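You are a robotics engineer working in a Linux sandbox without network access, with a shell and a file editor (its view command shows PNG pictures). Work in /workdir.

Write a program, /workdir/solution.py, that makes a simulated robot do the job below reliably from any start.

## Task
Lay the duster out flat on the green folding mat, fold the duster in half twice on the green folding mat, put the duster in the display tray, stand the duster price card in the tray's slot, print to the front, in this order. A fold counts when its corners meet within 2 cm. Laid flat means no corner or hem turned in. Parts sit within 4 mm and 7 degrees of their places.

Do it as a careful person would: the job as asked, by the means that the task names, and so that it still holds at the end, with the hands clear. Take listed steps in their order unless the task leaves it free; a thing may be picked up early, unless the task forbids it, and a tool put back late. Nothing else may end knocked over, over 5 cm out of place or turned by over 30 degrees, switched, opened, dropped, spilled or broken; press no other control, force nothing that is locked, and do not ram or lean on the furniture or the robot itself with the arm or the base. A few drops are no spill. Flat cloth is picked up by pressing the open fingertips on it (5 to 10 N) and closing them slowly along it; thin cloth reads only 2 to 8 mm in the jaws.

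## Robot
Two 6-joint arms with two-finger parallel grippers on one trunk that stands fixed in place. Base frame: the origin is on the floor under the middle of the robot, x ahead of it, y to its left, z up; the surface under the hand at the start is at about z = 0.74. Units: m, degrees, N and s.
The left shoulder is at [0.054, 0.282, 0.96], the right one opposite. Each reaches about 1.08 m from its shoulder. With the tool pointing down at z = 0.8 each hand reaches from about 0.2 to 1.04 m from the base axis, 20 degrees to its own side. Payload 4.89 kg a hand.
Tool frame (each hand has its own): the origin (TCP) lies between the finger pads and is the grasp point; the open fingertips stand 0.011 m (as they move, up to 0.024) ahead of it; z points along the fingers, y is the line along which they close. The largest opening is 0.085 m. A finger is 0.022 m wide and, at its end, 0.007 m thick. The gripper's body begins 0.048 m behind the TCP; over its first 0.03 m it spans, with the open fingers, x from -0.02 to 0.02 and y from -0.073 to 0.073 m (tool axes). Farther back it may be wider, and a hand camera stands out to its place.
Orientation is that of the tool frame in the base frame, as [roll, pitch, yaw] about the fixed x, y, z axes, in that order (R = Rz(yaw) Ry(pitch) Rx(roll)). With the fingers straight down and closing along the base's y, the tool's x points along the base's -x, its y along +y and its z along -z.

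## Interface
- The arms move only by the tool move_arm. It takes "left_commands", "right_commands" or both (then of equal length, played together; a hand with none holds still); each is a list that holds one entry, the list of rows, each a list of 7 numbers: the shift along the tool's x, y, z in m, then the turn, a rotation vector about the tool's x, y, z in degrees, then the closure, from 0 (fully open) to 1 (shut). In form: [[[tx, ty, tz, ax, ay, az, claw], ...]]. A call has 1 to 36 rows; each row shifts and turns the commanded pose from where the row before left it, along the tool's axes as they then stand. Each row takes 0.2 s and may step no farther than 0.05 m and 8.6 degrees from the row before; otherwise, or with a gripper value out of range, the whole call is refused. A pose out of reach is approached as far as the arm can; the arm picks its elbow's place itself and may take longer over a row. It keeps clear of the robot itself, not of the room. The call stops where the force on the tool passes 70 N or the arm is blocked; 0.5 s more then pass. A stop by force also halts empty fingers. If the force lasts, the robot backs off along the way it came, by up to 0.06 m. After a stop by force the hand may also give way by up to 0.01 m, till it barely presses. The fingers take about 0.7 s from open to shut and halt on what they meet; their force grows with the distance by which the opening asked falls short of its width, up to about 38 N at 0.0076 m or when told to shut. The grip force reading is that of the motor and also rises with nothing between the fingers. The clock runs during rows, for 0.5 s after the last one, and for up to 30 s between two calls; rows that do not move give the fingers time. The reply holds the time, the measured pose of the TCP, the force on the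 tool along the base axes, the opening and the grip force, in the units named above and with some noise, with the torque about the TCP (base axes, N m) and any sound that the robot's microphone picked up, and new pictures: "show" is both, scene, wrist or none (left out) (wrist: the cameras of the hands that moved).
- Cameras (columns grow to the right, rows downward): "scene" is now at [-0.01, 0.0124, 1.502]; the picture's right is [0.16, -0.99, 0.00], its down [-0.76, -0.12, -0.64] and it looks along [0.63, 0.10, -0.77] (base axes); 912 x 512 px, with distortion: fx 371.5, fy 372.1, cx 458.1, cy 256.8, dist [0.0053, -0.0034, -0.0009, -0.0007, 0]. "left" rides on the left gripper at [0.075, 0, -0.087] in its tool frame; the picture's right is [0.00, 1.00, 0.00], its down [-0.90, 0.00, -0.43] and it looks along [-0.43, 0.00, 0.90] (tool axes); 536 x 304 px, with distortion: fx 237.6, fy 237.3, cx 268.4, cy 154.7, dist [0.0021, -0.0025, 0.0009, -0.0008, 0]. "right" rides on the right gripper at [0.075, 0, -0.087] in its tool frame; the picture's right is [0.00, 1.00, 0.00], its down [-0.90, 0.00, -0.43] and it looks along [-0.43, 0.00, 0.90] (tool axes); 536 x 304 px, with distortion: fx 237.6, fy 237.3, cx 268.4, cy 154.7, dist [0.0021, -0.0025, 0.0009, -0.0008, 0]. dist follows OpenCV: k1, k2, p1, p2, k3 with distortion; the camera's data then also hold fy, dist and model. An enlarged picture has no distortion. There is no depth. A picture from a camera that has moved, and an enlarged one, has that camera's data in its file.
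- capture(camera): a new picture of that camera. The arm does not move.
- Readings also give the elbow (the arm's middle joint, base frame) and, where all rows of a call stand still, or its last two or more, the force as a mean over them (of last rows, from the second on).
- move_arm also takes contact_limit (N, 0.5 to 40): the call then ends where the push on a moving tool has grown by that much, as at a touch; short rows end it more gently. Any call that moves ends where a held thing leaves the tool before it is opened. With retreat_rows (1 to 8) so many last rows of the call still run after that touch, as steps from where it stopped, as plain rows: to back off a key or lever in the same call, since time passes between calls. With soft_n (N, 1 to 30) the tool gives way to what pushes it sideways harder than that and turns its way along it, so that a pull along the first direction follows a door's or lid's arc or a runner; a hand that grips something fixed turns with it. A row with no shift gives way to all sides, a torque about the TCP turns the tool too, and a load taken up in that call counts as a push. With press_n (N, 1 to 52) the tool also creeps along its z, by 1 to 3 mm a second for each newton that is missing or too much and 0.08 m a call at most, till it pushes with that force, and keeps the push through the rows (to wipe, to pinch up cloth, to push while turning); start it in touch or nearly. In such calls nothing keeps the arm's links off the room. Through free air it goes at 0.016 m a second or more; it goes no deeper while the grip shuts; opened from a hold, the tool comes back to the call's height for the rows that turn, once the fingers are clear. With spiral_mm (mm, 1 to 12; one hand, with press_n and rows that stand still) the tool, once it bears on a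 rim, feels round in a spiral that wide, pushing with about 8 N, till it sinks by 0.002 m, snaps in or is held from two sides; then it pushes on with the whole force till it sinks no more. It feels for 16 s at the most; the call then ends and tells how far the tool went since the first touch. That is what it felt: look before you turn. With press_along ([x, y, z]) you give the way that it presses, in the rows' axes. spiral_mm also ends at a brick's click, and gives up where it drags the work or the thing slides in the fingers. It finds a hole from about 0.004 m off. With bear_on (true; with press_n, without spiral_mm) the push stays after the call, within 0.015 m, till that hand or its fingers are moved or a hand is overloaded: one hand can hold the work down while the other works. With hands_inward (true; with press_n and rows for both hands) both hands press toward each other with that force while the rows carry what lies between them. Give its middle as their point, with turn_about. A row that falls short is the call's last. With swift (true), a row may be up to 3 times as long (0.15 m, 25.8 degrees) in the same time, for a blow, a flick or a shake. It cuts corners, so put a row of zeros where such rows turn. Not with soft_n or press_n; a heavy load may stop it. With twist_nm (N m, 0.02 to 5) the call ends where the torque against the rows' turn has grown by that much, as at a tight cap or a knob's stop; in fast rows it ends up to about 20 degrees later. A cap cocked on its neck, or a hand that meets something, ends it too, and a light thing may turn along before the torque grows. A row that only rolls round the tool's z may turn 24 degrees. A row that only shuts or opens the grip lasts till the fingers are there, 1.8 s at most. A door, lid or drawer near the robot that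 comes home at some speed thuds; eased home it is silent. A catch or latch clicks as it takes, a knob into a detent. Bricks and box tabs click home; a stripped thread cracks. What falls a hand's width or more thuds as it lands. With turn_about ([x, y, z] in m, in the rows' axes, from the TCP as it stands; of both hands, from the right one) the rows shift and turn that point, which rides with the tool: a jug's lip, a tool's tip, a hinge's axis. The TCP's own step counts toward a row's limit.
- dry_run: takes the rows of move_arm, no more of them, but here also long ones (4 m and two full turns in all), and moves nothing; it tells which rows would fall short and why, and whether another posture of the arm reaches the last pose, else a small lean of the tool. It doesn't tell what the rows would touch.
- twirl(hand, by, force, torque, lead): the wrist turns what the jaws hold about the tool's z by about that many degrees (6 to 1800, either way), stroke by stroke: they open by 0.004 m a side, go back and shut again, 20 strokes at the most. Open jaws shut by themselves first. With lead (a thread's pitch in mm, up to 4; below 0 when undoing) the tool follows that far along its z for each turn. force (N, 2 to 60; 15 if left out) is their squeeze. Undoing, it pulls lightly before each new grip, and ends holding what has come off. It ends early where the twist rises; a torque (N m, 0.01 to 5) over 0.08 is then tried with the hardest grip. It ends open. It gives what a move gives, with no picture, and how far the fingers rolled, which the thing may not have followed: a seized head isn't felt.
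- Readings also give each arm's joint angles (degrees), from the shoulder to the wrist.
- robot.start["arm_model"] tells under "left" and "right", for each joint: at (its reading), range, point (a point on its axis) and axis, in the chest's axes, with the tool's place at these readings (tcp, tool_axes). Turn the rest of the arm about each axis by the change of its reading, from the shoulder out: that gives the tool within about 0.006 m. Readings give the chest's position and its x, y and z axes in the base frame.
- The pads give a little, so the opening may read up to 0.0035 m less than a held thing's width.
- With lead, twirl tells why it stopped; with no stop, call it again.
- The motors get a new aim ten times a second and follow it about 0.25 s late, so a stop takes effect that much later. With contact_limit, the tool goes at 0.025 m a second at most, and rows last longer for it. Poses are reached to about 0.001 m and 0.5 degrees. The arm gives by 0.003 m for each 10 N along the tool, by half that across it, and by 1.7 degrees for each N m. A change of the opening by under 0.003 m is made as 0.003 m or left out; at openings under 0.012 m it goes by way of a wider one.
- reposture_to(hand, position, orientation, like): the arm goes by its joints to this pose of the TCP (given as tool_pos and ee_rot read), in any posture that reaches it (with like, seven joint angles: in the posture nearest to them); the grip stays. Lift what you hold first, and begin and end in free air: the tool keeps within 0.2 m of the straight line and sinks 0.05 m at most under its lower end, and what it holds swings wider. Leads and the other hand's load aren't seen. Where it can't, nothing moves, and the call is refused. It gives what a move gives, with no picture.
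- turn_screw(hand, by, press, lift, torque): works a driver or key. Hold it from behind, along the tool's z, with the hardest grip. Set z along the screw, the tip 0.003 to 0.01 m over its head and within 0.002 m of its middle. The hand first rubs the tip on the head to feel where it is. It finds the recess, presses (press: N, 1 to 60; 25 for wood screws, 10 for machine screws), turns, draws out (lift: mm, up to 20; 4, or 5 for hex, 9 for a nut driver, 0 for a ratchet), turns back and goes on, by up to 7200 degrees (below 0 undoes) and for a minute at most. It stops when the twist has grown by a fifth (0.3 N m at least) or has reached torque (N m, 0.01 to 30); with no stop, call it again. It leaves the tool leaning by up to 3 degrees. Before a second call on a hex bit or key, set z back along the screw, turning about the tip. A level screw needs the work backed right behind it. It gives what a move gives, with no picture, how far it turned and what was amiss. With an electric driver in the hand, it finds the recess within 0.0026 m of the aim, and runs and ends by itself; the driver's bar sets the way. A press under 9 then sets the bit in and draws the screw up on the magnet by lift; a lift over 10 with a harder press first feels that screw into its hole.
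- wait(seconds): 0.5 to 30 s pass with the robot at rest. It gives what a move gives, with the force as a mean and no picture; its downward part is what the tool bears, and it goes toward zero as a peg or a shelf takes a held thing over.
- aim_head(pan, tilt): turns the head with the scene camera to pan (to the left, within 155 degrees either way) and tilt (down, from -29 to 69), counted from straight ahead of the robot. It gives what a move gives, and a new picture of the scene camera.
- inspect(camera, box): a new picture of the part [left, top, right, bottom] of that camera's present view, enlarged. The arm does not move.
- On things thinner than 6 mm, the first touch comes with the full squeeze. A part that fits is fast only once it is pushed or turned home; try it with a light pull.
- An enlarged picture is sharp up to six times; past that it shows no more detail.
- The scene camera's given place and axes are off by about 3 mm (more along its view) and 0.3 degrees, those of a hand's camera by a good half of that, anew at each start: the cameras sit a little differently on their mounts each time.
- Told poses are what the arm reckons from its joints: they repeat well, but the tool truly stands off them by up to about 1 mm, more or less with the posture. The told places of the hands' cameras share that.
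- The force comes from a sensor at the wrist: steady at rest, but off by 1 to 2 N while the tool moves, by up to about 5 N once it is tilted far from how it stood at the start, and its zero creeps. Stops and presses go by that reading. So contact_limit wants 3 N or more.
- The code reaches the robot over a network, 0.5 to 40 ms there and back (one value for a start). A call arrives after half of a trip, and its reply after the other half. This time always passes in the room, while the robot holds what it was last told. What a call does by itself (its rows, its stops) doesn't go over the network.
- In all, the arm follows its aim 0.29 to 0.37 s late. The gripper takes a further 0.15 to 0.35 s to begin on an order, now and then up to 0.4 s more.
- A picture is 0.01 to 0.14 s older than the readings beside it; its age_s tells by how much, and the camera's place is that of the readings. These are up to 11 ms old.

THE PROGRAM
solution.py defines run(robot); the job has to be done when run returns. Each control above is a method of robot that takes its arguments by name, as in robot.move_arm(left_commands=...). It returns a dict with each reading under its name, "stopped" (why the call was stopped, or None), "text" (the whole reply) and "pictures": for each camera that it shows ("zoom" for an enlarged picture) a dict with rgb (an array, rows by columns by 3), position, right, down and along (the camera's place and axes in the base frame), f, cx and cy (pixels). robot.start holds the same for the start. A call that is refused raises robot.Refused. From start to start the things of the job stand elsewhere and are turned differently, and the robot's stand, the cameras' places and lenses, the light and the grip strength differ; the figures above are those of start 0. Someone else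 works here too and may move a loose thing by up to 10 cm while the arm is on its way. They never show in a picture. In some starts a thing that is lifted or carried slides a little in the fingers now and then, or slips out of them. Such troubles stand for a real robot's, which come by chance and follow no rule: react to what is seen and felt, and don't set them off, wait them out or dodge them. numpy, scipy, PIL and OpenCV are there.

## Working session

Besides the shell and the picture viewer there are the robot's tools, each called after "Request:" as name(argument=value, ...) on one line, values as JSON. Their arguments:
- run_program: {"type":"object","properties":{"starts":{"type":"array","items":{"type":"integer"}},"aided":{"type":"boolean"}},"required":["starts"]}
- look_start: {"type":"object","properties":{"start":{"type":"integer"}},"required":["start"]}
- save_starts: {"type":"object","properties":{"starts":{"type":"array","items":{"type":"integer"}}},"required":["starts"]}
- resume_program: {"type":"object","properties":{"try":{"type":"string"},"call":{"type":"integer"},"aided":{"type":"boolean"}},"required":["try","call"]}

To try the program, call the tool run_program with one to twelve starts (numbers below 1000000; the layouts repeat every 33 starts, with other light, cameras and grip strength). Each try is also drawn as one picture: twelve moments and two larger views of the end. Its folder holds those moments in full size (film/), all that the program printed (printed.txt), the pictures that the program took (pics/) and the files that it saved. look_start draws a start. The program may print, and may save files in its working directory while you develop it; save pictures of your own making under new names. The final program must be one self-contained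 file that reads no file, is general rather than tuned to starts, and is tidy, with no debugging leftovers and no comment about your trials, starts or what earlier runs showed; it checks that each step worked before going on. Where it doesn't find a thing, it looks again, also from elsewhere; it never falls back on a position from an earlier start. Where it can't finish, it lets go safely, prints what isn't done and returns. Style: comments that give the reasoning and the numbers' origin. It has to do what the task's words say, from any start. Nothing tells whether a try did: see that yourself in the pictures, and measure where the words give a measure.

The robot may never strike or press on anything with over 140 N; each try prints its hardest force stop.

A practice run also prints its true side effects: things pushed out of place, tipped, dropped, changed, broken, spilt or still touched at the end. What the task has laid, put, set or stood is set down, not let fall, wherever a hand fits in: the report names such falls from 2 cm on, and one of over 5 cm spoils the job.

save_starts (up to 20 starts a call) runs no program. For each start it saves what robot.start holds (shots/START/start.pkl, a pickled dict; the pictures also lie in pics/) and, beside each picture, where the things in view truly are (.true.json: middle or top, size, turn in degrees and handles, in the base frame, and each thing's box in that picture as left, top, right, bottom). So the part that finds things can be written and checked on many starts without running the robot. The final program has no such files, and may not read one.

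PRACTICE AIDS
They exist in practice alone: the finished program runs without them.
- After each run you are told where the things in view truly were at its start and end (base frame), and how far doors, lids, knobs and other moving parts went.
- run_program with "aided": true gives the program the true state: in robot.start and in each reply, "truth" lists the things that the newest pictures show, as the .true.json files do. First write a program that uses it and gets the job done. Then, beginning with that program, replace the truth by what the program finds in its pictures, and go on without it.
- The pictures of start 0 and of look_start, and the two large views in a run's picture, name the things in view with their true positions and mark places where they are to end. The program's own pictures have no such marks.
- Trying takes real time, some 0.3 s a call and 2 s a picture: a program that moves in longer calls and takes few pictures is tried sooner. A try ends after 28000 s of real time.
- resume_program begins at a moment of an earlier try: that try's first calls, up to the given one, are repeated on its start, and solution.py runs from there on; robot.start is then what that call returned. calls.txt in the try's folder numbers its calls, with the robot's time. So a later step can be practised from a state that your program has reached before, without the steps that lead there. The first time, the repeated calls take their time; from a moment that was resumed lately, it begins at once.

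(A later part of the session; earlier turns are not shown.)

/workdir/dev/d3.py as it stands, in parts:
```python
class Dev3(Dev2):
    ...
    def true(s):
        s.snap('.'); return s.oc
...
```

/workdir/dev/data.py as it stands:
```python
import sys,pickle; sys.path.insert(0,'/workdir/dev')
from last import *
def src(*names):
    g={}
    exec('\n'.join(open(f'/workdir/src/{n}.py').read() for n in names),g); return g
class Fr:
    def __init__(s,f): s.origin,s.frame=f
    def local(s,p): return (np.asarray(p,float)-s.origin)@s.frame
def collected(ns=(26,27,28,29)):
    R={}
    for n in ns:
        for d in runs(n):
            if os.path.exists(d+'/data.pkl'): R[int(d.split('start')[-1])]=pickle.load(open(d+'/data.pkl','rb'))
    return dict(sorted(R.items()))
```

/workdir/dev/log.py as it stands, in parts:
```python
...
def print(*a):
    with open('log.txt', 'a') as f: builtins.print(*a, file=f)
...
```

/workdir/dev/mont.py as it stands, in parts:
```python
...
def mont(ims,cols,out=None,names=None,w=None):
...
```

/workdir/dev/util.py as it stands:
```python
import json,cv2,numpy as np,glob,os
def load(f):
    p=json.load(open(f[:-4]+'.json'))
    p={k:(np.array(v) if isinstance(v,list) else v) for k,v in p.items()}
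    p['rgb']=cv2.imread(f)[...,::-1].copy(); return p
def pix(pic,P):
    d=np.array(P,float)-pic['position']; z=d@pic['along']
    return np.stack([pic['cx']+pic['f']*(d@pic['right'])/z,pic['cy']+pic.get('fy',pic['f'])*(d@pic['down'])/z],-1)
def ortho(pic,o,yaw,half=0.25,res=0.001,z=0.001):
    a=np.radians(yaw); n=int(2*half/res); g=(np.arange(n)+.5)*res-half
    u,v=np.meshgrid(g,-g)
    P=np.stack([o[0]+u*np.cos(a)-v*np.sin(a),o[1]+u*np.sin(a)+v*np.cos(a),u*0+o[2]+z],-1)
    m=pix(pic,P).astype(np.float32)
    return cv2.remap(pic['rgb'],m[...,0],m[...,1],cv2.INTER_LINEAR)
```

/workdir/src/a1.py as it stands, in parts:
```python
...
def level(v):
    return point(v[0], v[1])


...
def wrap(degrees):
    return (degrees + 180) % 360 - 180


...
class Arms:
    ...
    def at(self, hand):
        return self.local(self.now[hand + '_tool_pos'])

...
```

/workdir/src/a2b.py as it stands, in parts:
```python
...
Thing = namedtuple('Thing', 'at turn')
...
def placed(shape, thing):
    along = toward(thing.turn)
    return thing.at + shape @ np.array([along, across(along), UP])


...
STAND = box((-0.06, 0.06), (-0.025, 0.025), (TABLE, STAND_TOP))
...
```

```bash
cd /workdir; for k in 9 10 11 12 13 14 15 16 17; do echo "== e$k"; head -12 dev/e$k.py | cut -c1-260; done
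```

```text
== e9
def run(robot):
    b=Dev(robot); t=time.time(); k=variant(robot); rng=np.random.default_rng(k)
    flat0(b,vend=0.14)
    S={'left':-1,'right':1}; eu,ev=b.M[:,0],b.M[:,1]
    for it in range(5):
        b.park(); b.snap(size=0.64)
        oc=b.oc.copy(); oc[:,2]=0.742; src={'left':oc[0],'right':oc[1]}
        eu=oc[1]-oc[0]; eu/=np.linalg.norm(eu); ev=np.cross(Z,eu)
        d=[.004,.008,.012,.018,.025][(it+k)%5]; F=[3,6,10][k%3]; op=[.035,.06][(k//3)%2]; tilt=[0,0,20,-20][(k//6*2+it)%4]
        P={};Rs={}
        for h in H:
            off=(-S[h]*eu+ev)/2**.5; y=ang(off); Rs[h]=down(y,tilt,y); P[h]=src[h]+off*d
== e10
def run(robot):
    b=Dev(robot); t=time.time(); k=variant(robot)
    hd,xd=[(0.15,0.24),(0.11,0.27)][k%2]; rel=['air','press','air'][k%3]; d2=[.018,.026][k//6]; tl=[10,18][(k//3)%2]; d1=[.018,.014][(k//2)%2]
    print(k,'hd',hd,rel,'d1',d1,'d2',d2,'tilt',tl)
    flat0(b,vend=0.135)
    S={'left':-1,'right':1}; eu,ev=b.M[:,0],b.M[:,1]
    def land(path,dst,e,n,inset,top):
        Q={h:np.array([*dst[h][:2],0.742])+(e-S[h]*n)*inset/2**.5 for h in H}
        mv(b,{h:[(Q[h]+e*x+Z*(z+0.023),None) for x,z in((0.14,0.125),(0.05,0.045),(0.012,top+0.008),(0,top))] for h in H},'land',step=0.02,show='wrist')
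        print('landed',tension(b)[:2],[b.last[h+'_grip_width'] for h in H])
        if rel=='press':
            b.multi({h:[(b.pose(h)[0]+e*0.001,None,1,3),(b.pose(h)[0]+e*0.002,None,0.45,5),(None,None,None,2)] for h in H},press_n=3)
== e11
def go(s,k):
    eu,ev=s.eu,s.ev
    lay=[dict(),dict(roll=30),dict(relax=0.015),dict(drop=0.035),dict(T=1.5,roll=30,drop=0.02),dict(d=0.02,roll=30)][k%6]; back=[0.045,0.065][k//6]
    print(k,lay,back)
    s.lay(**lay); s.snap('laid')
    inw={h:bearing(ev-SIDE[h]*eu) for h in HANDS}
    oc=s.oc; P={h:oc[i]+(ev*0.03-SIDE[h]*eu*0.02) for h,i in(('left',0),('right',1))}
    s.wipe(P,{h:P[h]-ev*back+SIDE[h]*eu*0.004 for h in HANDS},inw); s.park(); s.snap('back')
    oc=s.oc; P={h:oc[i]-(ev+SIDE[h]*eu)*0.009 for h,i in(('left',3),('right',2))}
    s.wipe(P,{h:P[h]+ev*(back-0.02)+SIDE[h]*eu*0.008 for h in HANDS},{h:bearing(-ev-SIDE[h]*eu) for h in HANDS}); s.park(); s.snap('ears')
    oc=s.oc; n=unit(level(oc[1]-oc[0])); e=np.cross(UP,n); hd={h:bearing(e-SIDE[h]*n) for h in HANDS}
    s.take({h:oc[i]+toward(hd[h])*0.02 for h,i in(('left',0),('right',1))},hd)
== e12
VAR=[dict(yaw=0),dict(yaw=45),dict(yaw=90),dict(yaw=130),dict(yaw=0,rel='sweep'),dict(yaw=45,rel='sweep'),dict(yaw=90,rel='sweep'),
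 dict(yaw=45,z=0.03),dict(yaw=90,z=0.03),dict(yaw=20,z=0.03,back=25,tilt=25),dict(yaw=45,tilt=30),dict(yaw=0,tilt=30,back=25,rel='sweep')]
def go(s,k):
    eu,ev=s.eu,s.ev; V=VAR[k]; F=[2,4,8][k%3]; where=[0.5,0.2][k//3%2]; print(k,V,F,where)
    s.flat(); oc=s.oc
    s.flip({'left':oc[0],'right':oc[1]},{'left':oc[3],'right':oc[2]},**V); s.snap('fold1'); s.gaps((0,3),(1,2)); oc=s.oc
    fl,fr=s.hull(-eu-ev),s.hull(eu-ev); n=unit(level(oc[2]-oc[3])); c=s.F((fl+fr+oc[2]+oc[3])/4)
    P={'left':s.F(fl+(oc[3]-fl)*where)+n*0.03,'right':s.F(fr+(oc[2]-fr)*where)-n*0.03}
    turn=wrap(bearing(ev)-bearing(n)); paths={h:[] for h in HANDS}; U=s.U(c)
    for t in np.linspace(0,1,13):
        cc=s.W(U[0]+(0.10-U[0])*t**3,U[1]*(1-t)**2)
        for h in HANDS: paths[h].append(cc+spin(P[h]-c,turn*t))
== e13
def go(s,k):
    eu,ev=s.eu,s.ev; F=[2,4][k%2]; ins=[0.012,0.022][k//2%2]; short=[0.08,0.06,0.04][k//4]; short2=[0.04,0.055,0.07][k%3]; d2=[0.017,0.023][k//3%2]; back=[0,20][k//6]
    print(k,'F',F,'ins',ins,'short',short,'short2',short2,'d2',d2,'back',back)
    s.flat(); oc=s.oc
    s.flip({'left':oc[1],'right':oc[2]},lambda:{'left':s.oc[0],'right':s.oc[3]},short=short,drag=s.W(0.22,-0.015,0.17)); s.snap('fold1'); s.gaps((1,0),(2,3))
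    for it in range(3):
        oc=s.oc; top={'left':oc[1],'right':oc[2]}; low={'left':oc[0],'right':oc[3]}; n=unit(level(oc[3]-oc[0])); e=np.cross(UP,n)
        if max(np.linalg.norm(top[h]-low[h]) for h in HANDS)<0.007: break
        G={h:level(low[h]-top[h]) for h in HANDS}; P={}
        for h in HANDS:
            if G[h]@e<-0.008: P[h]=top[h]-e*0.10-SIDE[h]*n*0.02; G[h]=G[h]-e*0.01
            else: P[h]=top[h]-(e+SIDE[h]*n)*ins
== e14
def run(robot):
    t=time.time(); s=Dev4(robot); rng=np.random.default_rng(int.from_bytes(os.urandom(4),'little')); eu,ev=s.eu,s.ev
    s.snap('start'); oc=s.oc; n=unit(level(oc[3]-oc[0])); e=np.cross(UP,n)
    I={'left':(0,1),'right':(3,2)}; hd={h:bearing(-e-SIDE[h]*n) for h in HANDS}; hd['left']=hd['left']
    F=rng.choice([4,8,16]); d={h:rng.choice([0.018,0.024,0.032]) for h in HANDS}; op={h:rng.choice([0.07,0.085]) for h in HANDS}; tilt={'left':rng.choice([-15,0]),'right':-20}
    dt=s.pinch({h:oc[I[h][0]]+toward(hd[h])*d[h] for h in HANDS},hd,op,F,tilt)
    s.move({h:[s.pose(h)._replace(at=s.at(h)+0.06*UP-e*0.02)] for h in HANDS},step=0.02,rest=2); s.snap('up')
    for h in HANDS: print('P',h,'F',F,'d',d[h],'op',op[h],'lean',(s.pose(h).lean@s.M).round(),'w',s.width(h),'z',(s.U(s.oc[list(I[h])])[:,2]*1000).round(),'dt',round(dt,1))
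    print('real',round(time.time()-t))
== e15
def go(s,k):
    eu,ev=s.eu,s.ev; kind='AD'[k%2]; back=[0,30][k//2%2]; zs=[None,0.010,0.016][k//4]; f1=[dict(sweep=0.05,zs=0.006),dict(sweep=0.05,zs=0.010),dict(sweep=0.035,zs=0.006,op=0.025)][k%3]
    print(k,kind,'back',back,'zs',zs,f1)
    s.flat(); s.fold1(short=0.085,**f1)
    oc=s.oc; n=unit(level(oc[3]-oc[0])); e=np.cross(UP,n); fb=s.hull(n-e); ff=s.hull(-n-e)
    hd={'left':bearing(-n-e),'right':bearing(e-n)}; le={'left':-e*12,'right':e*12}
    got={'left':s.pinch1('left',(oc[2]+oc[3])/2+toward(hd['left'])*0.02,hd['left'],-6)}; s.tip_to('left',got['left'],le['left']*1.3)
    if kind=='A': got['right']=s.pinch1('right',fb+toward(hd['right'])*0.02,hd['right'],6)
    else: got['right']=s.pinch1('right',fb+e*0.016-n*0.012,bearing(e),10,op=0.07)
    s.over(got,-e,-n,lambda:{'left':(s.oc[0]+s.oc[1])/2,'right':(s.oc[0]+s.oc[1])/2-e*0.15},le,z=0.011,short=0.07,back=back,side=0.008,sweep=0.05 if zs else 0,zs=zs,op=0.03); s.snap('fold2'); s.gaps((1,0),(2,0),(3,0))
    for it in range(2):
        oc=s.oc; top=oc[3]; low=(oc[0]+oc[1])/2; G=level(low-top)
== e16
def go(s,k):
    eu,ev=s.eu,s.ev; over=[0.02,0.028][k//2%2]; lean=[88,70][k//4%2]; m=[dict(),dict(op=0.075,roll=-25),dict(op=0.05,d=0.02,roll=20)][k%3]
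    print(k,'over',over,'lean',lean,m)
    s.flat(); s.mid(**m); s.swap=True; s.align()
    oc=s.oc; n=unit(level(oc[1]+oc[2]-oc[0]-oc[3])); e=np.cross(UP,n); a=(oc[0]+oc[3])/2; b=(oc[1]+oc[2])/2
    apex=max((c-a)@-e for c in np.array(s.d['corners'])); print('apex',round(apex,3)); apex=0.152
    P={'left':a-e*(apex-0.014)+n*0.06,'right':b-e*(apex-0.014)-n*0.04}; EDGE=-0.21
    a2=s.W(0.025,EDGE-over); tf=lambda p:a2+spin(level(p-a),wrap(bearing(ev)-bearing(n)))
    s.nudge(P,{h:level(tf(P[h])-P[h]) for h in HANDS},{h:bearing(-SIDE[h]*ev) for h in HANDS},8); s.snap('shifted'); s.gaps((0,3),(1,2))
    oc=s.oc; ua=s.U((oc[0]+oc[3])/2)[0]; sl,cl=np.sin(np.radians(lean)),np.cos(np.radians(lean))
    s.move({'left':[on_tips(s.W(ua,-0.27,0.15),bearing(eu),ev*45)],'right':[on_tips(s.W(0.22,-0.26,0.15),bearing(eu+ev),unit(ev-eu)*45)]})
    R={'left':s.face('left',s.W(ua+0.013,EDGE-0.003-0.007*cl),ev*sl-UP*cl,-eu,0.04),
== e17
V=[('B',12,20,5,0.05,7),('B',12,20,5,0.035,10),('B',12,10,3,0.05,7),('B',12,0,-13,0.05,7),('B',6,20,2,0.05,7),('B',0,20,0,0.05,7),
   ('B',12,30,6,0.05,7),('B',16,20,8,0.05,10),('F',0,8,30,0.045,7),('F',6,14,30,0.045,7),('F',12,8,35,0.035,7),('B',12,-12,-14,0.05,7)]
def go(s,k):
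    eu,ev=s.eu,s.ev; kind,stag,a,e_,op,F=V[k]; print(k,V[k],'re',k%3)
    s.flat(); s.mid1(stag/1000,roll=[0,20][k%2])
    oc=s.oc; A=(oc[0]+oc[1])/2; B=(oc[2]+oc[3])/2; m=unit(level(oc[1]+oc[2]-oc[0]-oc[3])); n=-np.cross(UP,m); vc=(A+B)/2
    A=A+m*((vc-A)@m); apex=(0.317-stag/1000)/2+stag/1000-0.001
    if kind=='B': L=(A+n*(e_/1000+0.011*np.cos(np.radians(a))),bearing(n),n*a,op,0*n,0.002)
    else: L=(A+n*(e_/1000-op/2),bearing(m),n*a,op,n*op/2,0.002)
    le={'left':n*max(a if kind=='B' else 0,0),'right':-n*(20 if a<15 or kind=='F' else 12)}
    if kind=='F' or a<0: le['right']=-n*30
    got=s.pinch2({'left':L,'right':(A+n*(apex-0.014),bearing(-n),le['right'],min(op,0.05),0*n,0.005)},F)
```

```bash
cd /workdir; for d in runs/025_start*; do echo "== $d"; grep -E '^([0-9]+ \(|gaps|pinch2|STOP|w )' $d/log.txt | cut -c1-150; done | head -120; sed -n 1,60p runs/025_start33/log.txt | cut -c1-220
```

```text
== runs/025_start132
3 (16, 20, 7, 0.055, 7) re 0
pinch2 [0.0044, 0.0061] [0.0049, 0.0034] [0.004, 0.0057]
w 0.128 [0.004, 0.0057]
pinch2 [0.0061, 0.0044] [0.004, 0.0043] [0.0053, 0.0044]
== runs/025_start165
4 (16, 10, 5, 0.055, 7) re 1
pinch2 [0.0036, 0.0029] [0.0031, 0.0061] [0.0023, 0.0029]
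w 0.121 [0.0023, 0.0029]
== runs/025_start198
5 (16, 0, -9, 0.055, 7) re 2
pinch2 [0.0021, 0.0073] [0.0025, 0.0038] [0.0021, 0.0032]
w 0.148 [0.0021, 0.0032]
== runs/025_start231
6 (8, 20, 3, 0.055, 7) re 0
pinch2 [0.0025, 0.0067] [0.0051, 0.0033] [0.0025, 0.0028]
w 0.135 [0.0025, 0.0028]
== runs/025_start264
7 (20, 20, 8, 0.055, 7) re 1
pinch2 [0.0061, 0.0056] [0.0053, 0.0021] [0.0061, 0.0029]
w 0.135 [0.0061, 0.0029]
pinch2 [0.004, 0.0032] [0.0028, 0.0024] [0.0035, 0.0032]
== runs/025_start297
8 (12, 20, 5, 0.045, 10) re 2
pinch2 [0.0023, 0.006] [0.0047, 0.003] [0.0023, 0.0029]
w 0.134 [0.0023, 0.0023]
== runs/025_start33
0 (12, 20, 5, 0.055, 7) re 0
pinch2 [0.0024, 0.0041] [0.0052, 0.0033] [0.0024, 0.0036]
w 0.128 [0.0024, 0.0036]
== runs/025_start330
9 (16, 20, 7, 0.065, 7) re 0
pinch2 [0.0061, 0.0031] [0.0054, 0.0034] [0.0051, 0.0031]
w 0.13 [0.0051, 0.0031]
pinch2 [0.0071, 0.0041] [0.0059, 0.0041] [0.0068, 0.0041]
== runs/025_start363
10 (24, 10, 2, 0.055, 7) re 1
pinch2 [0.0029, 0.004] [0.0028, 0.005] [0.0029, 0.0036]
w 0.124 [0.0029, 0.0036]
== runs/025_start396
11 (12, 20, 7, 0.055, 4) re 2
pinch2 [0.0024, 0.0043] [0.0051, 0.0048] [0.0024, 0.0041]
w 0.141 [0.0024, 0.0032]
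== runs/025_start66
1 (12, 10, 4, 0.055, 7) re 1
pinch2 [0.0024, 0.0044] [0.0032, 0.0049] [0.0024, 0.0036]
w 0.139 [0.0024, 0.0036]
== runs/025_start99
2 (12, 30, 6, 0.055, 7) re 2
pinch2 [0.006, 0.0039] [0.0059, 0.0031] [0.0048, 0.0039]
w 0.121 [0.0048, 0.0039]
pinch2 [0.0076, 0.0053] [0.0054, 0.004] [0.006, 0.0053]
0 (12, 20, 5, 0.055, 7) re 0
take 0 [0.0024, 0.0024]
 taut 4 0.283 4.2
. open 0.94 top 0.018 [-192 -123    5] [ 121 -165    1] [154 140  15] [-144  154    1] [281 316 307 299]
. open 1.0 top 0.01 [-192 -167    5] [ 122 -199    1] [155 117  10] [-153  148    1] [318 316 317 309]
ears open 1.0 top 0.005 [-189 -153    4] [ 127 -185    1] [158 132   5] [-158  163    1] [318 317 318 318]
take 0 [0.0024, 0.0024]
 taut 1 0.294 2.7
 taut 0 0.293 1.2
fold1 open 0.53 top 0.009 [  30 -176    1] [ 30 138   5] [ 30 137   9] [  29 -182    3] [  6 314   4 319]
GAPS [-1 -6  2] [-1 -1  4] spread 0.32
stag open 0.53 top 0.015 [  30 -176    1] [ 30 138   5] [ 30 132   7] [  31 -177    2] [  1 314   6 309]
GAPS [ 1 -1  1] [ 0 -6  2] spread 0.315
pinch2 [0.0024, 0.0041] [0.0052, 0.0033] [0.0024, 0.0036]
 taut 1 0.128 0.9
hang open 0.11 top 0.211 [103  74   1] [120  77   1] [ 37 117  56] [44 64 53] [ 80  17 107  54]
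w 0.128 [0.0024, 0.0036]
fold2 open 0.31 top 0.042 [126  85   1] [136  95   1] [38 42  6] [45 25  1] [100  14 111  19]
GAPS [-81 -59   0] [-88 -42   5] [10 10  0] spread 0.114
t 135.8 real 542
```

```bash
cd /workdir; for s in 132 264 330 99; do echo "== $s"; tail -n +10 runs/025_start$s/log.txt | cut -c1-200; done; cat dev/mont.py dev/last.py | head -50; ls runs/025_start132/pics | tr '\n' ' '
```

```text
== 132
fold1 open 0.53 top 0.009 [  29 -176    1] [ 31 139   4] [ 31 139   9] [  28 -178    3] [  3 315   5 317]
GAPS [-1 -2  2] [0 0 5] spread 0.317
stag open 0.53 top 0.016 [  29 -176    1] [ 31 139   5] [ 30 132   6] [  31 -173    3] [  5 315   6 305]
GAPS [2 4 2] [-1 -6  1] spread 0.315
pinch2 [0.0044, 0.0061] [0.0049, 0.0034] [0.004, 0.0057]
 taut 0 0.128 0.5
hang open 0.09 top 0.21 [27 79 48] [30 97 50] [ 31 102  55] [42 75 56] [18 18  7 29]
w 0.128 [0.004, 0.0057]
fold2 open 0.26 top 0.024 [28 43  2] [30 45  7] [30 44 10] [41 33  1] [17  6  3 18]
GAPS [ 13 -11  -1] [2 1 8] [2 2 5] spread 0.018
hull [ 0.026 -0.11   0.014] [ 0.183 -0.107  0.016]
pinch2 [0.0061, 0.0044] [0.004, 0.0043] [0.0053, 0.0044]
 taut 2 0.115 0.6
lifted open 0.08 top 0.241 [266  13  79] [273  25  80] [272  28  86] [281   8  85] [17 15  7 22]
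tray open 0.26 top 0.023 [261 -21   4] [267 -13   9] [265 -15  12] [279 -27   3] [19 11  4 20]
GAPS [18 -6 -1] [4 6 8] [6 8 5] spread 0.02
t 169.9 real 700
== 264
fold1 open 0.53 top 0.009 [  30 -175    1] [ 30 141   3] [ 30 140   9] [  28 -177    3] [  4 316   6 318]
GAPS [-2 -2  2] [-1 -1  6] spread 0.318
stag open 0.52 top 0.019 [  30 -175    1] [ 30 141   3] [ 30 129   7] [  33 -169    3] [  8 316  12 298]
GAPS [4 6 2] [  0 -11   4] spread 0.316
pinch2 [0.0061, 0.0056] [0.0053, 0.0021] [0.0061, 0.0029]
 taut 1 0.135 1.4
hang open 0.09 top 0.208 [38 83 44] [41 99 44] [ 51 102  49] [45 78 52] [11 16 11 24]
w 0.135 [0.0061, 0.0029]
fold2 open 0.27 top 0.022 [40 46  3] [42 50  7] [44 48 11] [42 35  1] [12  6  5 17]
GAPS [  1 -11  -2] [4 2 8] [1 4 4] spread 0.017
hull [ 0.028 -0.106  0.013] [ 0.187 -0.11   0.018]
again stopped in row 7 (right hand): the held thing left the tool; the commanded pose is now the measured one [0.068, 0.064]
pinch2 [0.004, 0.0032] [0.0028, 0.0024] [0.0035, 0.0032]
 taut 4 0.115 0.5
lifted open 0.11 top 0.257 [280  25  87] [269  61 116] [288  66 123] [284  24  84] [ 5 47 21 57]
tray open 0.24 top 0.034 [272 -17   6] [269 -18   9] [282 -18  14] [273 -14   3] [ 4  4 14 15]
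GAPS [ 1  3 -3] [11 -1  8] [-3 -1  3] spread 0.015
t 181.9 real 706
== 330
fold1 open 0.53 top 0.008 [  32 -176    1] [ 31 139   2] [ 30 138   8] [  31 -178    3] [  3 315   6 316]
GAPS [-1 -2  2] [-1 -1  6] spread 0.317
stag open 0.52 top 0.016 [  32 -176    1] [ 31 139   3] [ 31 133   6] [  36 -173    3] [  5 315   6 306]
GAPS [4 3 2] [ 0 -6  3] spread 0.315
again stopped in row 9 (left hand): the held thing left the tool; the commanded pose is now the measured one [0.0517, 0.0381]
pinch2 [0.0061, 0.0031] [0.0054, 0.0034] [0.0051, 0.0031]
 taut 2 0.13 0.4
hang open 0.09 top 0.209 [35 74 44] [35 88 45] [37 97 51] [48 61 52] [20 14 11 38]
w 0.13 [0.0051, 0.0031]
fold2 open 0.25 top 0.024 [40 42  1] [40 49  3] [38 47  7] [44 17  1] [26  7  5 31]
GAPS [  4 -25   0] [-1  4  6] [0 7 2] spread 0.033
hull [ 0.035 -0.108  0.013] [ 0.192 -0.108  0.017]
pinch2 [0.0071, 0.0041] [0.0059, 0.0041] [0.0068, 0.0041]
 taut 0 0.113 0.4
lifted open 0.07 top 0.24 [264  18  77] [266  24  78] [265  28  86] [272   6  83] [16  6  9 23]
tray open 0.27 top 0.021 [260 -14   5] [262 -11   8] [260 -14  12] [267 -24   3] [12  5  6 15]
GAPS [  7 -10  -2] [0 0 7] [2 4 3] spread 0.015
t 173.9 real 785
== 99
fold1 open 0.53 top 0.011 [  30 -175    1] [ 32 139   3] [ 32 138  11] [  30 -176    3] [  2 314   8 314]
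GAPS [ 0 -1  2] [ 0 -1  8] spread 0.315
stag open 0.52 top 0.015 [  30 -175    1] [ 32 139   4] [ 31 134   8] [  33 -171    3] [  5 314   6 306]
GAPS [2 4 2] [-1 -5  4] spread 0.314
pinch2 [0.006, 0.0039] [0.0059, 0.0031] [0.0048, 0.0039]
 taut 0 0.121 0.4
hang open 0.09 top 0.21 [33 76 48] [38 93 47] [ 41 102  55] [48 71 55] [17 18 12 32]
w 0.121 [0.0048, 0.0039]
fold2 open 0.26 top 0.024 [35 40  3] [37 46  7] [34 42 10] [45 29  1] [15  7  6 19]
GAPS [ 10 -11  -2] [-1  2  7] [3 6 4] spread 0.019
hull [ 0.031 -0.11   0.018] [ 0.189 -0.11   0.017]
pinch2 [0.0076, 0.0053] [0.0054, 0.004] [0.006, 0.0053]
 taut 4 0.116 0.5
lifted open 0.07 top 0.241 [264  14  77] [265  23  79] [266  28  85] [278   5  83] [17  9  8 26]
tray open 0.27 top 0.019 [263 -13   5] [264 -11   9] [260 -14  12] [272 -21   3] [12  4  6 16]
GAPS [ 8 -8 -2] [-3 -1  7] [1 1 4] spread 0.016
t 178.6 real 757
import sys,cv2,numpy as np,os
def mont(ims,cols,out=None,names=None,w=None):
    if w: ims=[cv2.resize(i,(w,int(i.shape[0]*w/i.shape[1])),interpolation=cv2.INTER_AREA if w<i.shape[1] else cv2.INTER_CUBIC) for i in ims]
    H=max(i.shape[0] for i in ims);W=max(i.shape[1] for i in ims)
    rows=(len(ims)+cols-1)//cols
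    M=np.zeros((rows*H,cols*W,3),np.uint8)
    for k,i in enumerate(ims):
        y,x=k//cols*H,k%cols*W
        M[y:y+i.shape[0],x:x+i.shape[1]]=i if i.ndim==3 else i[...,None]
        if names: cv2.putText(M,names[k],(x+3,y+14),0,0.5,(255,255,255),1)
    if out: cv2.imwrite(out,M)
    return M
if __name__=='__main__':
    out,cols,w=sys.argv[1],int(sys.argv[2]),int(sys.argv[3]); fs=sys.argv[4:]
    mont([cv2.imread(f) for f in fs],cols,'/workdir/view/'+out+'.png',[os.path.basename(f)[:-4] for f in fs],w or None)
import sys; sys.path.insert(0,'/workdir/dev')
from util import *
from mont import mont
def runs(n=None):
    ds=sorted(glob.glob('/workdir/runs/*_*')); n=n or os.path.basename(ds[-1])[:3]
    return sorted([d for d in ds if os.path.basename(d).startswith(f'{int(n):03d}_')],key=lambda d:int(''.join(c for c in d.split('start')[-1].split('_')[0] if c.isdigit())))
def matof(d):
    s=int(d.split('start')[-1].split('_')[0])%33
    for t in json.load(open(f'/workdir/shots/{s}/pics/000_scene.true.json'))['things']:
        if t['name']=='green folding mat': return t['top'],t['yaw']
def zooms(d): return sorted(glob.glob(d+'/pics/*_zoom.png'))
def logf(d):
    f=glob.glob(d+'/**/log.txt',recursive=True); return open(f[0]).read() if f else ''
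000_left.json 000_left.png 000_right.json 000_right.png 000_scene.json 000_scene.png 017_zoom.json 017_zoom.png 022_zoom.json 022_zoom.png 028_zoom.json 028_zoom.png 045_zoom.json 045_zoom.png 052_zoom.json 052_zoom.png 060_left.json 060_left.png 060_right.json 060_right.png 062_zoom.json 062_zoom.png 070_zoom.json 070_zoom.png 081_zoom.json 081_zoom.png 089_zoom.json 089_zoom.png 
```

```bash
cd /workdir; for d in runs/032_start*; do echo "== $d"; grep -E '^(SURVEY| rate)' $d/log.txt | sed -e 's/\[ *-\?[0-9]* *-\?[0-9]* *-\?[0-9]*\] //g' | cut -c1-130 | paste -sd' ' | sed -e 's/SURVEY/\n/g' -e 's/call [0-9]*//g' | cut -c1-220; done; cd dev; python3 v4.py 32 0,1 8 all 0.0022
```

```text
== runs/032_start1

 4  t 3.5 area 0.38 open 0.4 top 0.067 [143 119 153 263] 
 9  t 36.4 area 0.903 open 0.92 top 0.02 [291 315 301 269]  rate [-18.  -6.] -3.0 sides [313. 307. 271. 307.] diag [424, 422] bows [16.  4. 11. 10.] miss [15.  8. 12. 34.] 
 14  t 71.5 area 0.776 open 0.81 top 0.021 [264 302 271 304]  rate [   5. -109.] 4.0 sides [300. 264. 305. 246.] diag [394, 396] bows [ 8. 25.  9.  5.] miss [65. 48.  6. 14.] 
 17  t 88.3 area 0.978 open 0.99 top 0.018 [317 316 304 306]  rate [ 3. -0.] 2.0 sides [313. 310. 308. 316.] diag [445, 437] bows [2. 6. 5. 4.] miss [3. 5. 4. 7.]
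== runs/032_start11

 4  t 3.5 area 0.318 open 0.32 top 0.059 [142 108 134 238] 
 9  t 66.4 area 0.786 open 0.8 top 0.033 [238 315 284 268]  rate [-21.  22.] -8.0 sides [310. 295. 284. 259.] diag [416, 394] bows [13. 10. 29. 17.] miss [13.  1. 22. 55.] 
 14  t 127.3 area 0.741 open 0.78 top 0.024 [251 258 255 288]  rate [ -16. -115.] 1.0 sides [267. 246. 305. 218.] diag [368, 367] bows [21.  5. 26.  6.] miss [75. 61. 14. 33.] 
 17  t 144.6 area 0.971 open 0.99 top 0.021 [293 318 318 305]  rate [-12.   8.] -3.0 sides [315. 314. 305. 296.] diag [438, 432] bows [ 3.  4. 16.  4.] miss [ 3.  3. 10. 18.]
== runs/032_start13

 4  t 3.4 area 0.382 open 0.38 top 0.056 [189 113 140 278] 
 9  t 40.8 area 0.915 open 0.93 top 0.021 [304 316 293 278]  rate [  2. -12.] 3.0 sides [313. 292. 287. 318.] diag [433, 422] bows [12. 22.  5.  9.] miss [ 2. 14. 14. 21.] 
 14  t 76.2 area 0.794 open 0.82 top 0.016 [262 297 260 313]  rate [  15. -114.] 2.0 sides [300. 252. 313. 251.] diag [398, 394] bows [4. 3. 5. 5.] miss [64. 60.  7.  6.] 
 17  t 92.3 area 1.006 open 1.0 top 0.008 [317 316 318 315]  rate [ 11. -12.] 4.0 sides [315. 316. 314. 316.] diag [448, 444] bows [2. 2. 3. 2.] miss [2. 2. 3. 3.]
== runs/032_start17

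 4  t 3.4 area 0.392 open 0.4 top 0.058 [157 140 122 221] 
 9  t 49.1 area 0.86 open 0.87 top 0.031 [217 315 306 266]  rate [-29.  15.] -12.0 sides [313. 316. 304. 243.] diag [424, 404] bows [13.  4. 15. 12.] miss [18.  4. 16. 57.] 
 14  t 93.8 area 0.766 open 0.79 top 0.02 [247 304 270 286]  rate [ -12. -112.] 1.0 sides [299. 256. 296. 243.] diag [392, 384] bows [ 8.  3.  8. 15.] miss [69. 57.  6. 20.] 
 17  t 109.9 area 0.993 open 1.0 top 0.012 [289 311 319 292]  rate [-7. -4.] 1.0 sides [312. 320. 292. 312.] diag [447, 427] bows [ 4.  3.  4. 21.] miss [ 1.  4.  3. 23.]
== runs/032_start21

 4  t 4.8 area 0.341 open 0.34 top 0.054 [155 112 136 238] 
 9  t 47.2 area 0.688 open 0.69 top 0.046 [223 235 298 232]  rate [-51.  41.] -12.0 sides [272. 300. 263. 247.] diag [392, 370] bows [ 7.  4. 32. 10.] miss [48.  3. 22. 83.] 
 12  t 63.7 area 0.845 open 0.84 top 0.03 [247 317 301 243]  rate [38. 35.] -3.0 sides [316. 299. 278. 250.] diag [429, 375] bows [ 4.  8. 16. 19.] miss [ 5.  3. 17. 78.] 
 17  t 101.4 area 0.752 open 0.78 top 0.014 [279 286 251 314]  rate [   1. -125.] -2.0 sides [287. 234. 313. 249.] diag [389, 381] bows [13.  4. 11.  7.] miss [61. 76.  8. 10.] 
 20  t 117.9 area 0.992 open 1.0 top 0.014 [316 317 319 306]  rate [-2.  1.] -1.0 sides [316. 317. 305. 315.] diag [445, 441] bows [3. 3. 7. 3.] miss [3. 5. 6. 7.]
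== runs/032_start23

 4  t 3.4 area 0.336 open 0.35 top 0.06 [ 90 118 117 196] 
 9  t 64.9 area 0.817 open 0.83 top 0.038 [194 316 296 252]  rate [-20.  38.] -12.0 sides [313. 303. 290. 224.] diag [410, 385] bows [13.  9. 19.  7.] miss [14.  2. 28. 81.] 
 14  t 104.1 area 0.785 open 0.83 top 0.012 [279 300 266 314]  rate [  -8. -111.] 0.0 sides [295. 254. 315. 252.] diag [399, 394] bows [11.  2.  6.  3.] miss [59. 61.  3.  7.] 
 17  t 120.0 area 0.996 open 1.0 top 0.014 [316 318 314 310]  rate [ 1. -7.] 1.0 sides [316. 319. 314. 321.] diag [453, 444] bows [1. 3. 7. 2.] miss [4. 3. 3. 2.]
== runs/032_start26

 4  t 3.3 area 0.349 open 0.37 top 0.062 [161 150  70 233] 
 9  t 36.9 area 0.774 open 0.82 top 0.027 [302 277 276 275]  rate [ -3. -11.] 1.0 sides [291. 278. 281. 301.] diag [417, 395] bows [17. 40.  4. 16.] miss [21. 29. 13. 32.] 
 12  t 50.1 area 0.845 open 0.87 top 0.023 [310 281 271 313]  rate [36. -9.] 1.0 sides [295. 269. 309. 308.] diag [416, 418] bows [ 8. 40.  9. 13.] miss [21. 25. 23. 12.] 
 17  t 82.4 area 0.737 open 0.78 top 0.02 [244 276 246 313]  rate [  -6. -117.] 0.0 sides [278. 233. 309. 246.] diag [369, 388] bows [ 4.  5. 15.  8.] miss [69. 66. 21.  8.] 
 20  t 98.5 area 0.93 open 0.95 top 0.02 [313 278 314 309]  rate [3. 5.] 0.0 sides [293. 308. 306. 310.] diag [425, 436] bows [ 4.  4.  3. 10.] miss [19.  7. 10.  6.]
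== runs/032_start30

 4  t 3.5 area 0.351 open 0.36 top 0.06 [ 77 109 152 170] 
 9  t 51.3 area 0.76 open 0.77 top 0.034 [193 314 289 206]  rate [ 4. 40.] -19.0 sides [310. 308. 271. 204.] diag [402, 362] bows [19. 29. 26.  5.] miss [  4.  13.  61. 109.] 
 14  t 99.9 area 0.709 open 0.74 top 0.037 [278 261 241 271]  rate [  -4. -118.] -2.0 sides [275. 246. 274. 244.] diag [361, 374] bows [16. 10.  6.  7.] miss [64. 73. 38. 16.] 
 17  t 116.3 area 0.948 open 0.96 top 0.019 [316 315 302 267]  rate [ 9. -4.] -2.0 sides [313. 311. 279. 314.] diag [429, 431] bows [3. 5. 5. 5.] miss [ 3.  7. 28. 11.]
== runs/032_start32

 4  t 3.5 area 0.375 open 0.37 top 0.051 [126 109 144 231] 
 9  t 42.8 area 0.933 open 0.93 top 0.024 [277 316 305 240]  rate [-11.  10.] 5.0 sides [314. 305. 261. 313.] diag [430, 413] bows [11.  4.  3. 19.] miss [ 8.  4. 13. 46.] 
 14  t 75.4 area 0.806 open 0.83 top 0.01 [249 305 258 290]  rate [   7. -107.] -1.0 sides [301. 256. 311. 238.] diag [394, 391] bows [ 5.  4. 24.  4.] miss [57. 56.  9. 23.] 
 17  t 91.5 area 0.994 open 1.0 top 0.012 [285 315 316 289]  rate [-6. 10.] -3.0 sides [315. 316. 307. 294.] diag [439, 431] bows [ 1.  5. 27.  6.] miss [ 1.  4.  9. 23.]
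== runs/032_start4

 4  t 3.4 area 0.333 open 0.36 top 0.058 [ 93 133  93 170] 
 9  t 58.8 area 0.721 open 0.74 top 0.042 [160 201 311 271]  rate [-52.  53.] -22.0 sides [253. 316. 303. 208.] diag [396, 359] bows [ 9.  8. 21.  8.] miss [ 65.   0.   3. 106.] 
 12  t 74.4 area 0.838 open 0.86 top 0.024 [182 274 284 262]  rate [16. 28.] 2.0 sides [291. 280. 313. 223.] diag [393, 391] bows [ 5. 24. 47. 11.] miss [30.  1. 37. 78.] 
 17  t 112.0 area 0.76 open 0.81 top 0.012 [247 295 252 315]  rate [ -8. -56.] 1.0 sides [298. 247. 312. 232.] diag [385, 390] bows [7. 3. 8. 3.] miss [16. 11. 68. 71.] 
 20  t 128.1 area 0.993 open 1.0 top 0.006 [317 314 318 314]  rate [  3. -10.] 3.0 sides [311. 316. 312. 314.] diag [446, 441] bows [3. 2. 3. 4.] miss [2. 5. 1. 5.]
== runs/032_start5

 4  t 3.5 area 0.391 open 0.41 top 0.063 [139 115 138 243] 
 9  t 52.2 area 0.764 open 0.77 top 0.036 [243 270 299 269]  rate [-17.  21.] -8.0 sides [288. 301. 290. 262.] diag [400, 406] bows [11. 10. 26. 16.] miss [28.  7. 27. 48.] 
 12  t 66.9 area 0.835 open 0.85 top 0.026 [234 318 287 273]  rate [37. 23.] -3.0 sides [314. 295. 303. 259.] diag [422, 407] bows [ 6. 18. 16.  4.] miss [ 6.  4. 22. 53.] 
 17  t 114.7 area 0.79 open 0.83 top 0.018 [263 305 262 306]  rate [  -8. -110.] 0.0 sides [298. 256. 310. 245.] diag [395, 392] bows [4. 5. 8. 4.] miss [62. 61.  5. 10.] 
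 20  t 130.7 area 1.002 open 1.0 top 0.013 [310 315 317 309]  rate [-1. -2.] 1.0 sides [314. 319. 312. 314.] diag [448, 442] bows [3. 1. 5. 3.] miss [3. 5. 1. 4.]
== runs/032_start9

 4  t 3.6 area 0.308 open 0.31 top 0.057 [ 48 112 144 208] 
 9  t 47.4 area 0.828 open 0.83 top 0.022 [178 315 308 297]  rate [-18.  32.] -12.0 sides [314. 313. 309. 233.] diag [433, 390] bows [12. 12. 13.  6.] miss [ 8.  6. 12. 78.] 
 14  t 80.3 area 0.782 open 0.81 top 0.015 [265 300 256 318]  rate [  -1. -116.] -1.0 sides [295. 240. 316. 248.] diag [394, 388] bows [ 7.  3. 10.  3.] miss [64. 71.  7.  6.] 
 17  t 96.0 area 1.011 open 1.0 top 0.008 [315 316 318 315]  rate [-0. -0.] 0.0 sides [316. 319. 316. 315.] diag [448, 447] bows [3. 2. 3. 3.] miss [1. 3. 0. 2.]
```

View /workdir/view/v.png

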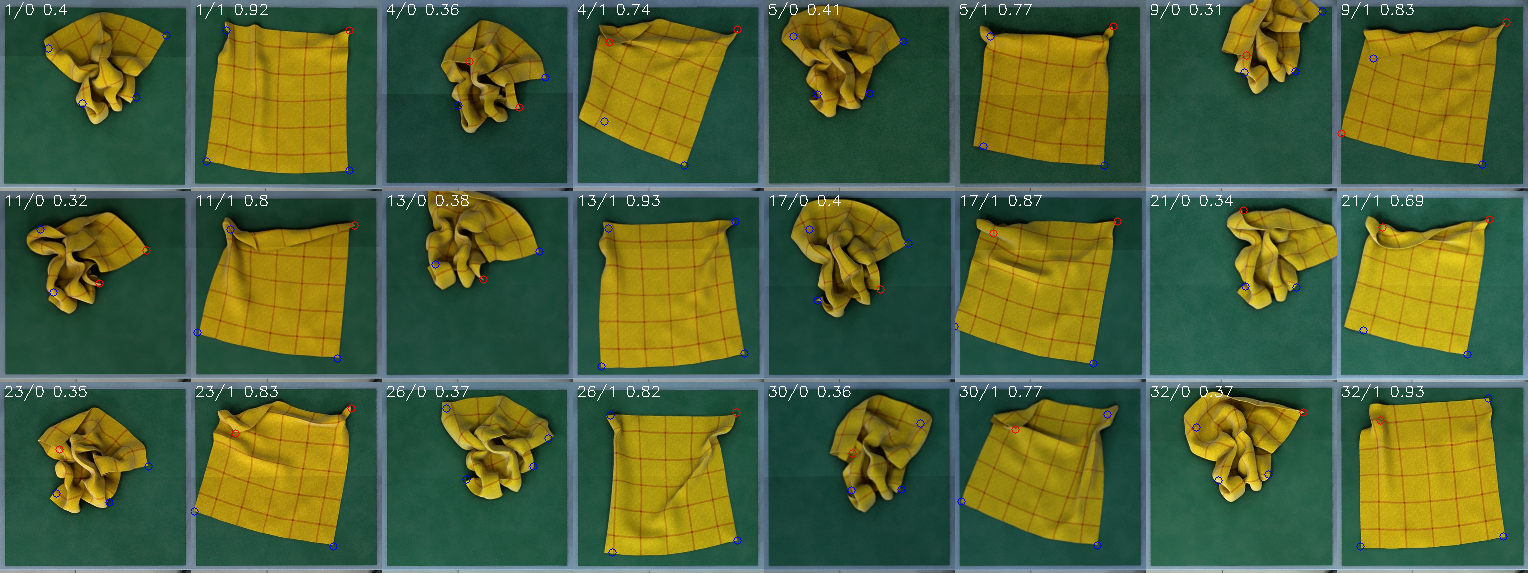

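```bash
cd /workdir/dev; cat > v8.py <<'E'
from data import *
R=collected((26,27,28)); sel=[int(x) for x in sys.argv[1].split(',')]; tags=sys.argv[2].split(','); H=int(sys.argv[3]); ims=[];nm=[]
for s in sel:
    for t in tags:
        if t in R[s]:
            im=np.ascontiguousarray(R[s][t]['pic']['rgb'][...,::-1]); f=min(H/im.shape[0],1.4*H/im.shape[1]); ims.append(cv2.resize(im,None,fx=f,fy=f,interpolation=cv2.INTER_AREA))
        else: ims.append(np.zeros((5,5,3),np.uint8))
        nm.append(f'{s} {t}')
mont(ims,len(tags),'/workdir/view/v.png',nm)
E
python3 v8.py 0,9,22 cardL,cardzoom,face,beside,slot0 230; cat t3.py | head -40; cat v2.py | head -20
```

```text
from v4 import *
import time
for n in ('030','031'):
  for r in runs(n):
    for k,(v,t,F,tt) in enumerate(surveys(r)):
        if k==0: continue
        d=find_duster(Patch(v,point(0,0.03,CLOTH),0.32)); t0=time.time()
        sq=d.square(); ends,bows=d.ends(sq.turn); sides=np.linalg.norm(np.roll(ends,-1,0)-ends,axis=1)
        if k==3 or r.endswith('23'): print(r[-11:],k,round(d.area/DUSTER**2,3),(sq.at[:2]*1000).round(),sq.turn,(sides*1000).round(),[round(1000*norm(ends[k]-ends[k+2])) for k in (0,1)],(bows*1000).round(),(np.linalg.norm(placed(CORNERS,sq)-ends,axis=1)*1000).round())
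from data import *
globals().update(src('a1','a2','a2b','a3'))
def draw(d,v,t=None,F=None,half=(0.165,0.13),c=None,pitch=0.001):
    c=d.middle if c is None else c
    P=Patch(v,point(c[0],c[1],0.002),half,pitch,X,-Y); im=np.ascontiguousarray(np.clip(P.rgb[...,::-1]*1.3,0,255).astype(np.uint8))
    px=lambda q:tuple(int(round(x)) for x in (q-P.corner)@np.linalg.pinv(P.steps))
    for q in d.rim[::2]: cv2.circle(im,px(q),0,(255,255,255),1)
    for k in d.corners(): cv2.putText(im,'%d'%(k.merit*100),px(k.at),0,0.4,(255,255,255),1); cv2.circle(im,px(k.at),2,(255,255,0),-1)
    a,b=d.handles(); cv2.line(im,px(a.at),px(b.at),(255,0,255),1)
    if t:
        for k,p in enumerate(F.local(t['own_corners'])): cv2.circle(im,px(v[0].moved(p,0.002*UP,UP)),5,(255,0,0) if p[2]<0.006 else (0,0,255),1)
    return im
if __name__=='__main__':
    ims=[];nm=[]
    for s,D in collected().items():
        F=Fr(D['frame']); v=[View(D['surveyzoom']['pic'],F)]; t=D['survey']['truth'].get('duster') or D['surveyzoom']['truth']['duster']
        d=find_duster(Patch(v,point(0,0.03,0.002),0.28)); ims.append(draw(d,v,t,F)); nm.append(str(s))
    mont(ims[:16],4,'/workdir/view/v.png',nm[:16]); mont(ims[16:],4,'/workdir/view/v2.png',nm[16:])
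```

View /workdir/view/v.png

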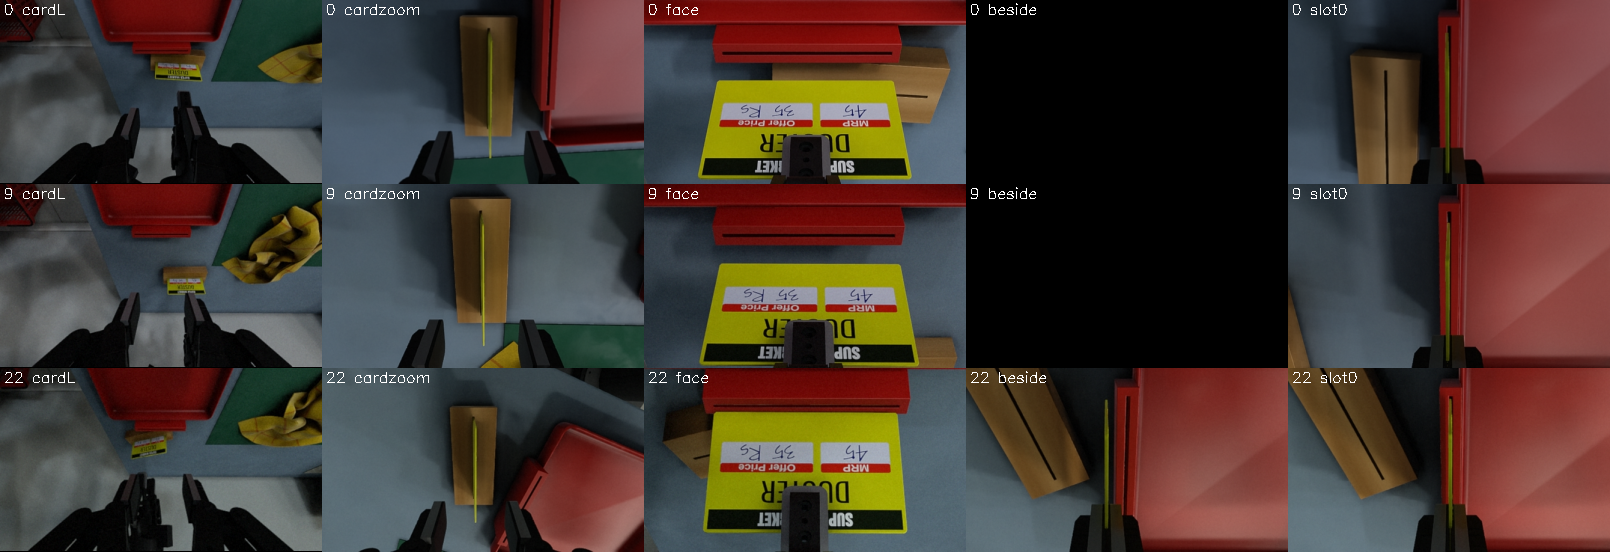

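```bash
cd /workdir/dev; cat > t4.py <<'E'
from data import *
globals().update(src('a1','a2','a2b','a3'))
np.set_printoptions(precision=3,suppress=True,linewidth=200)
for s in range(33):
    T={t['name']:t for t in json.load(open(f'/workdir/shots/{s}/pics/000_scene.true.json'))['things']}
    m=T['green folding mat']; F=Fr((np.array(m['top']),Rotation.from_euler('z',m['yaw'],degrees=True).as_matrix()))
    if s==0: print({k:{a:b for a,b in v.items() if a!='box'} for k,v in T.items()})
    c=T.get('duster price card'); t=T.get('tray')
    if c and t:
        st=Thing(level(F.local(c['centre'])),wrap(c['yaw']-m['yaw'])); P=placed(STAND,st)
        print(s,st.at[:2],round(st.turn),'min u',P[np.argmin(P[:,0])][:2],'min v',P[np.argmin(P[:,1])][:2],'tray',F.local(t['top'])[:2],round(wrap(t['yaw']-m['yaw'])))
E
python3 t4.py
```

```text
{'duster': {'name': 'duster', 'centre': [0.859, 0.192, 0.759], 'corners': [[0.803, 0.039, 0.743], [0.917, 0.073, 0.743], [0.993, 0.248, 0.743], [0.787, 0.285, 0.747]], 'top_z': 0.804, 'own_corners': [[0.842, 0.275, 0.743], [0.771, 0.186, 0.743], [0.803, 0.039, 0.743], [0.993, 0.248, 0.743]], 'lies_open': 0.41}, 'green folding mat': {'name': 'green folding mat', 'top': [0.776, 0.206, 0.742], 'size': [0.4, 0.39], 'yaw': -135.0}, 'tray': {'name': 'tray', 'top': [0.497, 0.005, 0.744], 'size': [0.214, 0.214], 'yaw': -135.0}, 'duster price card': {'name': 'duster price card', 'centre': [0.64, -0.088, 0.782], 'size': [0.098, 0.001, 0.072], 'yaw': -139.0, 'tilt': 2, 'foot_top_z': [0.746, 0.818]}, 'card stand': {'name': 'card stand', 'centre': [0.641, -0.089, 0.752], 'size': [0.12, 0.05, 0.024], 'yaw': -139.0, 'tilt': 0, 'foot_top_z': [0.74, 0.764]}, 'display tray': {'name': 'display tray', 'centre': [0.502, 0.001, 0.765], 'size': [0.22, 0.232, 0.05], 'yaw':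 -135.0, 'tilt': 0, 'foot_top_z': [0.74, 0.79]}}
0 [0.304 0.112] -4 min u [0.242 0.091] min v [0.362 0.083] tray [ 0.339 -0.055] 0
1 [0.35  0.175] -27 min u [0.285 0.18 ] min v [0.392 0.125] tray [ 0.339 -0.055] 0
2 [0.301 0.179] -19 min u [0.236 0.175] min v [0.349 0.136] tray [ 0.339 -0.055] 0
3 [0.294 0.252] -21 min u [0.229 0.25 ] min v [0.341 0.207] tray [ 0.34  -0.054] 0
4 [0.291 0.223] 35 min u [0.227 0.209] min v [0.256 0.168] tray [ 0.339 -0.055] 0
5 [0.315 0.203] -29 min u [0.25 0.21] min v [0.355 0.152] tray [ 0.34  -0.054] 0
6 [0.27  0.243] -20 min u [0.205 0.24 ] min v [0.318 0.199] tray [ 0.339 -0.055] 0
7 [0.214 0.25 ] -9 min u [0.151 0.234] min v [0.27  0.216] tray [ 0.339 -0.055] 0
8 [0.338 0.177] 12 min u [0.274 0.189] min v [0.285 0.14 ] tray [ 0.34  -0.055] 0
9 [0.274 0.222] 1 min u [0.214 0.246] min v [0.215 0.196] tray [ 0.339 -0.055] 0
10 [0.357 0.127] -1 min u [0.297 0.103] min v [0.417 0.101] tray [ 0.339 -0.055] 0
11 [0.331 0.158] 12 min u [0.267 0.17 ] min v [0.277 0.121] tray [ 0.339 -0.055] 0
12 [0.318 0.17 ] 6 min u [0.256 0.188] min v [0.261 0.139] tray [ 0.339 -0.055] 0
13 [0.353 0.192] -23 min u [0.288 0.192] min v [0.398 0.145] tray [ 0.339 -0.055] 0
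14 [0.331 0.182] 22 min u [0.266 0.183] min v [0.285 0.137] tray [ 0.339 -0.055] 0
15 [0.31  0.135] -23 min u [0.245 0.135] min v [0.355 0.089] tray [ 0.34  -0.055] 0
16 [0.361 0.137] 4 min u [0.299 0.158] min v [0.303 0.108] tray [ 0.34  -0.054] 0
17 [0.301 0.246] -35 min u [0.238 0.26 ] min v [0.336 0.191] tray [ 0.34  -0.054] 0
18 [0.374 0.124] -2 min u [0.313 0.101] min v [0.433 0.097] tray [ 0.339 -0.055] 0
19 [0.313 0.233] -7 min u [0.251 0.215] min v [0.37  0.201] tray [ 0.339 -0.055] 0
20 [0.233 0.244] -1 min u [0.172 0.22 ] min v [0.292 0.218] tray [ 0.34  -0.054] 0
21 [0.202 0.247] -31 min u [0.138 0.257] min v [0.241 0.195] tray [ 0.339 -0.055] 0
22 [0.372 0.132] 21 min u [0.307 0.133] min v [0.325 0.087] tray [ 0.34  -0.054] 0
23 [0.37  0.124] 2 min u [0.309 0.147] min v [0.311 0.097] tray [ 0.339 -0.055] 0
24 [0.276 0.226] 22 min u [0.211 0.227] min v [0.23  0.181] tray [ 0.34  -0.054] 0
25 [0.312 0.132] 10 min u [0.248 0.146] min v [0.257 0.097] tray [ 0.339 -0.055] 0
26 [0.328 0.151] -4 min u [0.266 0.131] min v [0.386 0.122] tray [ 0.34  -0.054] 0
27 [0.293 0.141] 34 min u [0.23  0.128] min v [0.258 0.086] tray [ 0.339 -0.055] 0
28 [0.314 0.222] 9 min u [0.251 0.237] min v [0.259 0.188] tray [ 0.339 -0.055] 0
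29 [0.249 0.256] 18 min u [0.184 0.261] min v [0.2   0.214] tray [ 0.339 -0.055] 0
30 [0.299 0.108] -1 min u [0.239 0.084] min v [0.359 0.082] tray [ 0.34  -0.054] 0
31 [0.257 0.24 ] 31 min u [0.192 0.23 ] min v [0.218 0.187] tray [ 0.339 -0.055] 0
32 [0.303 0.174] -11 min u [0.239 0.161] min v [0.357 0.138] tray [ 0.339 -0.055] 0
```

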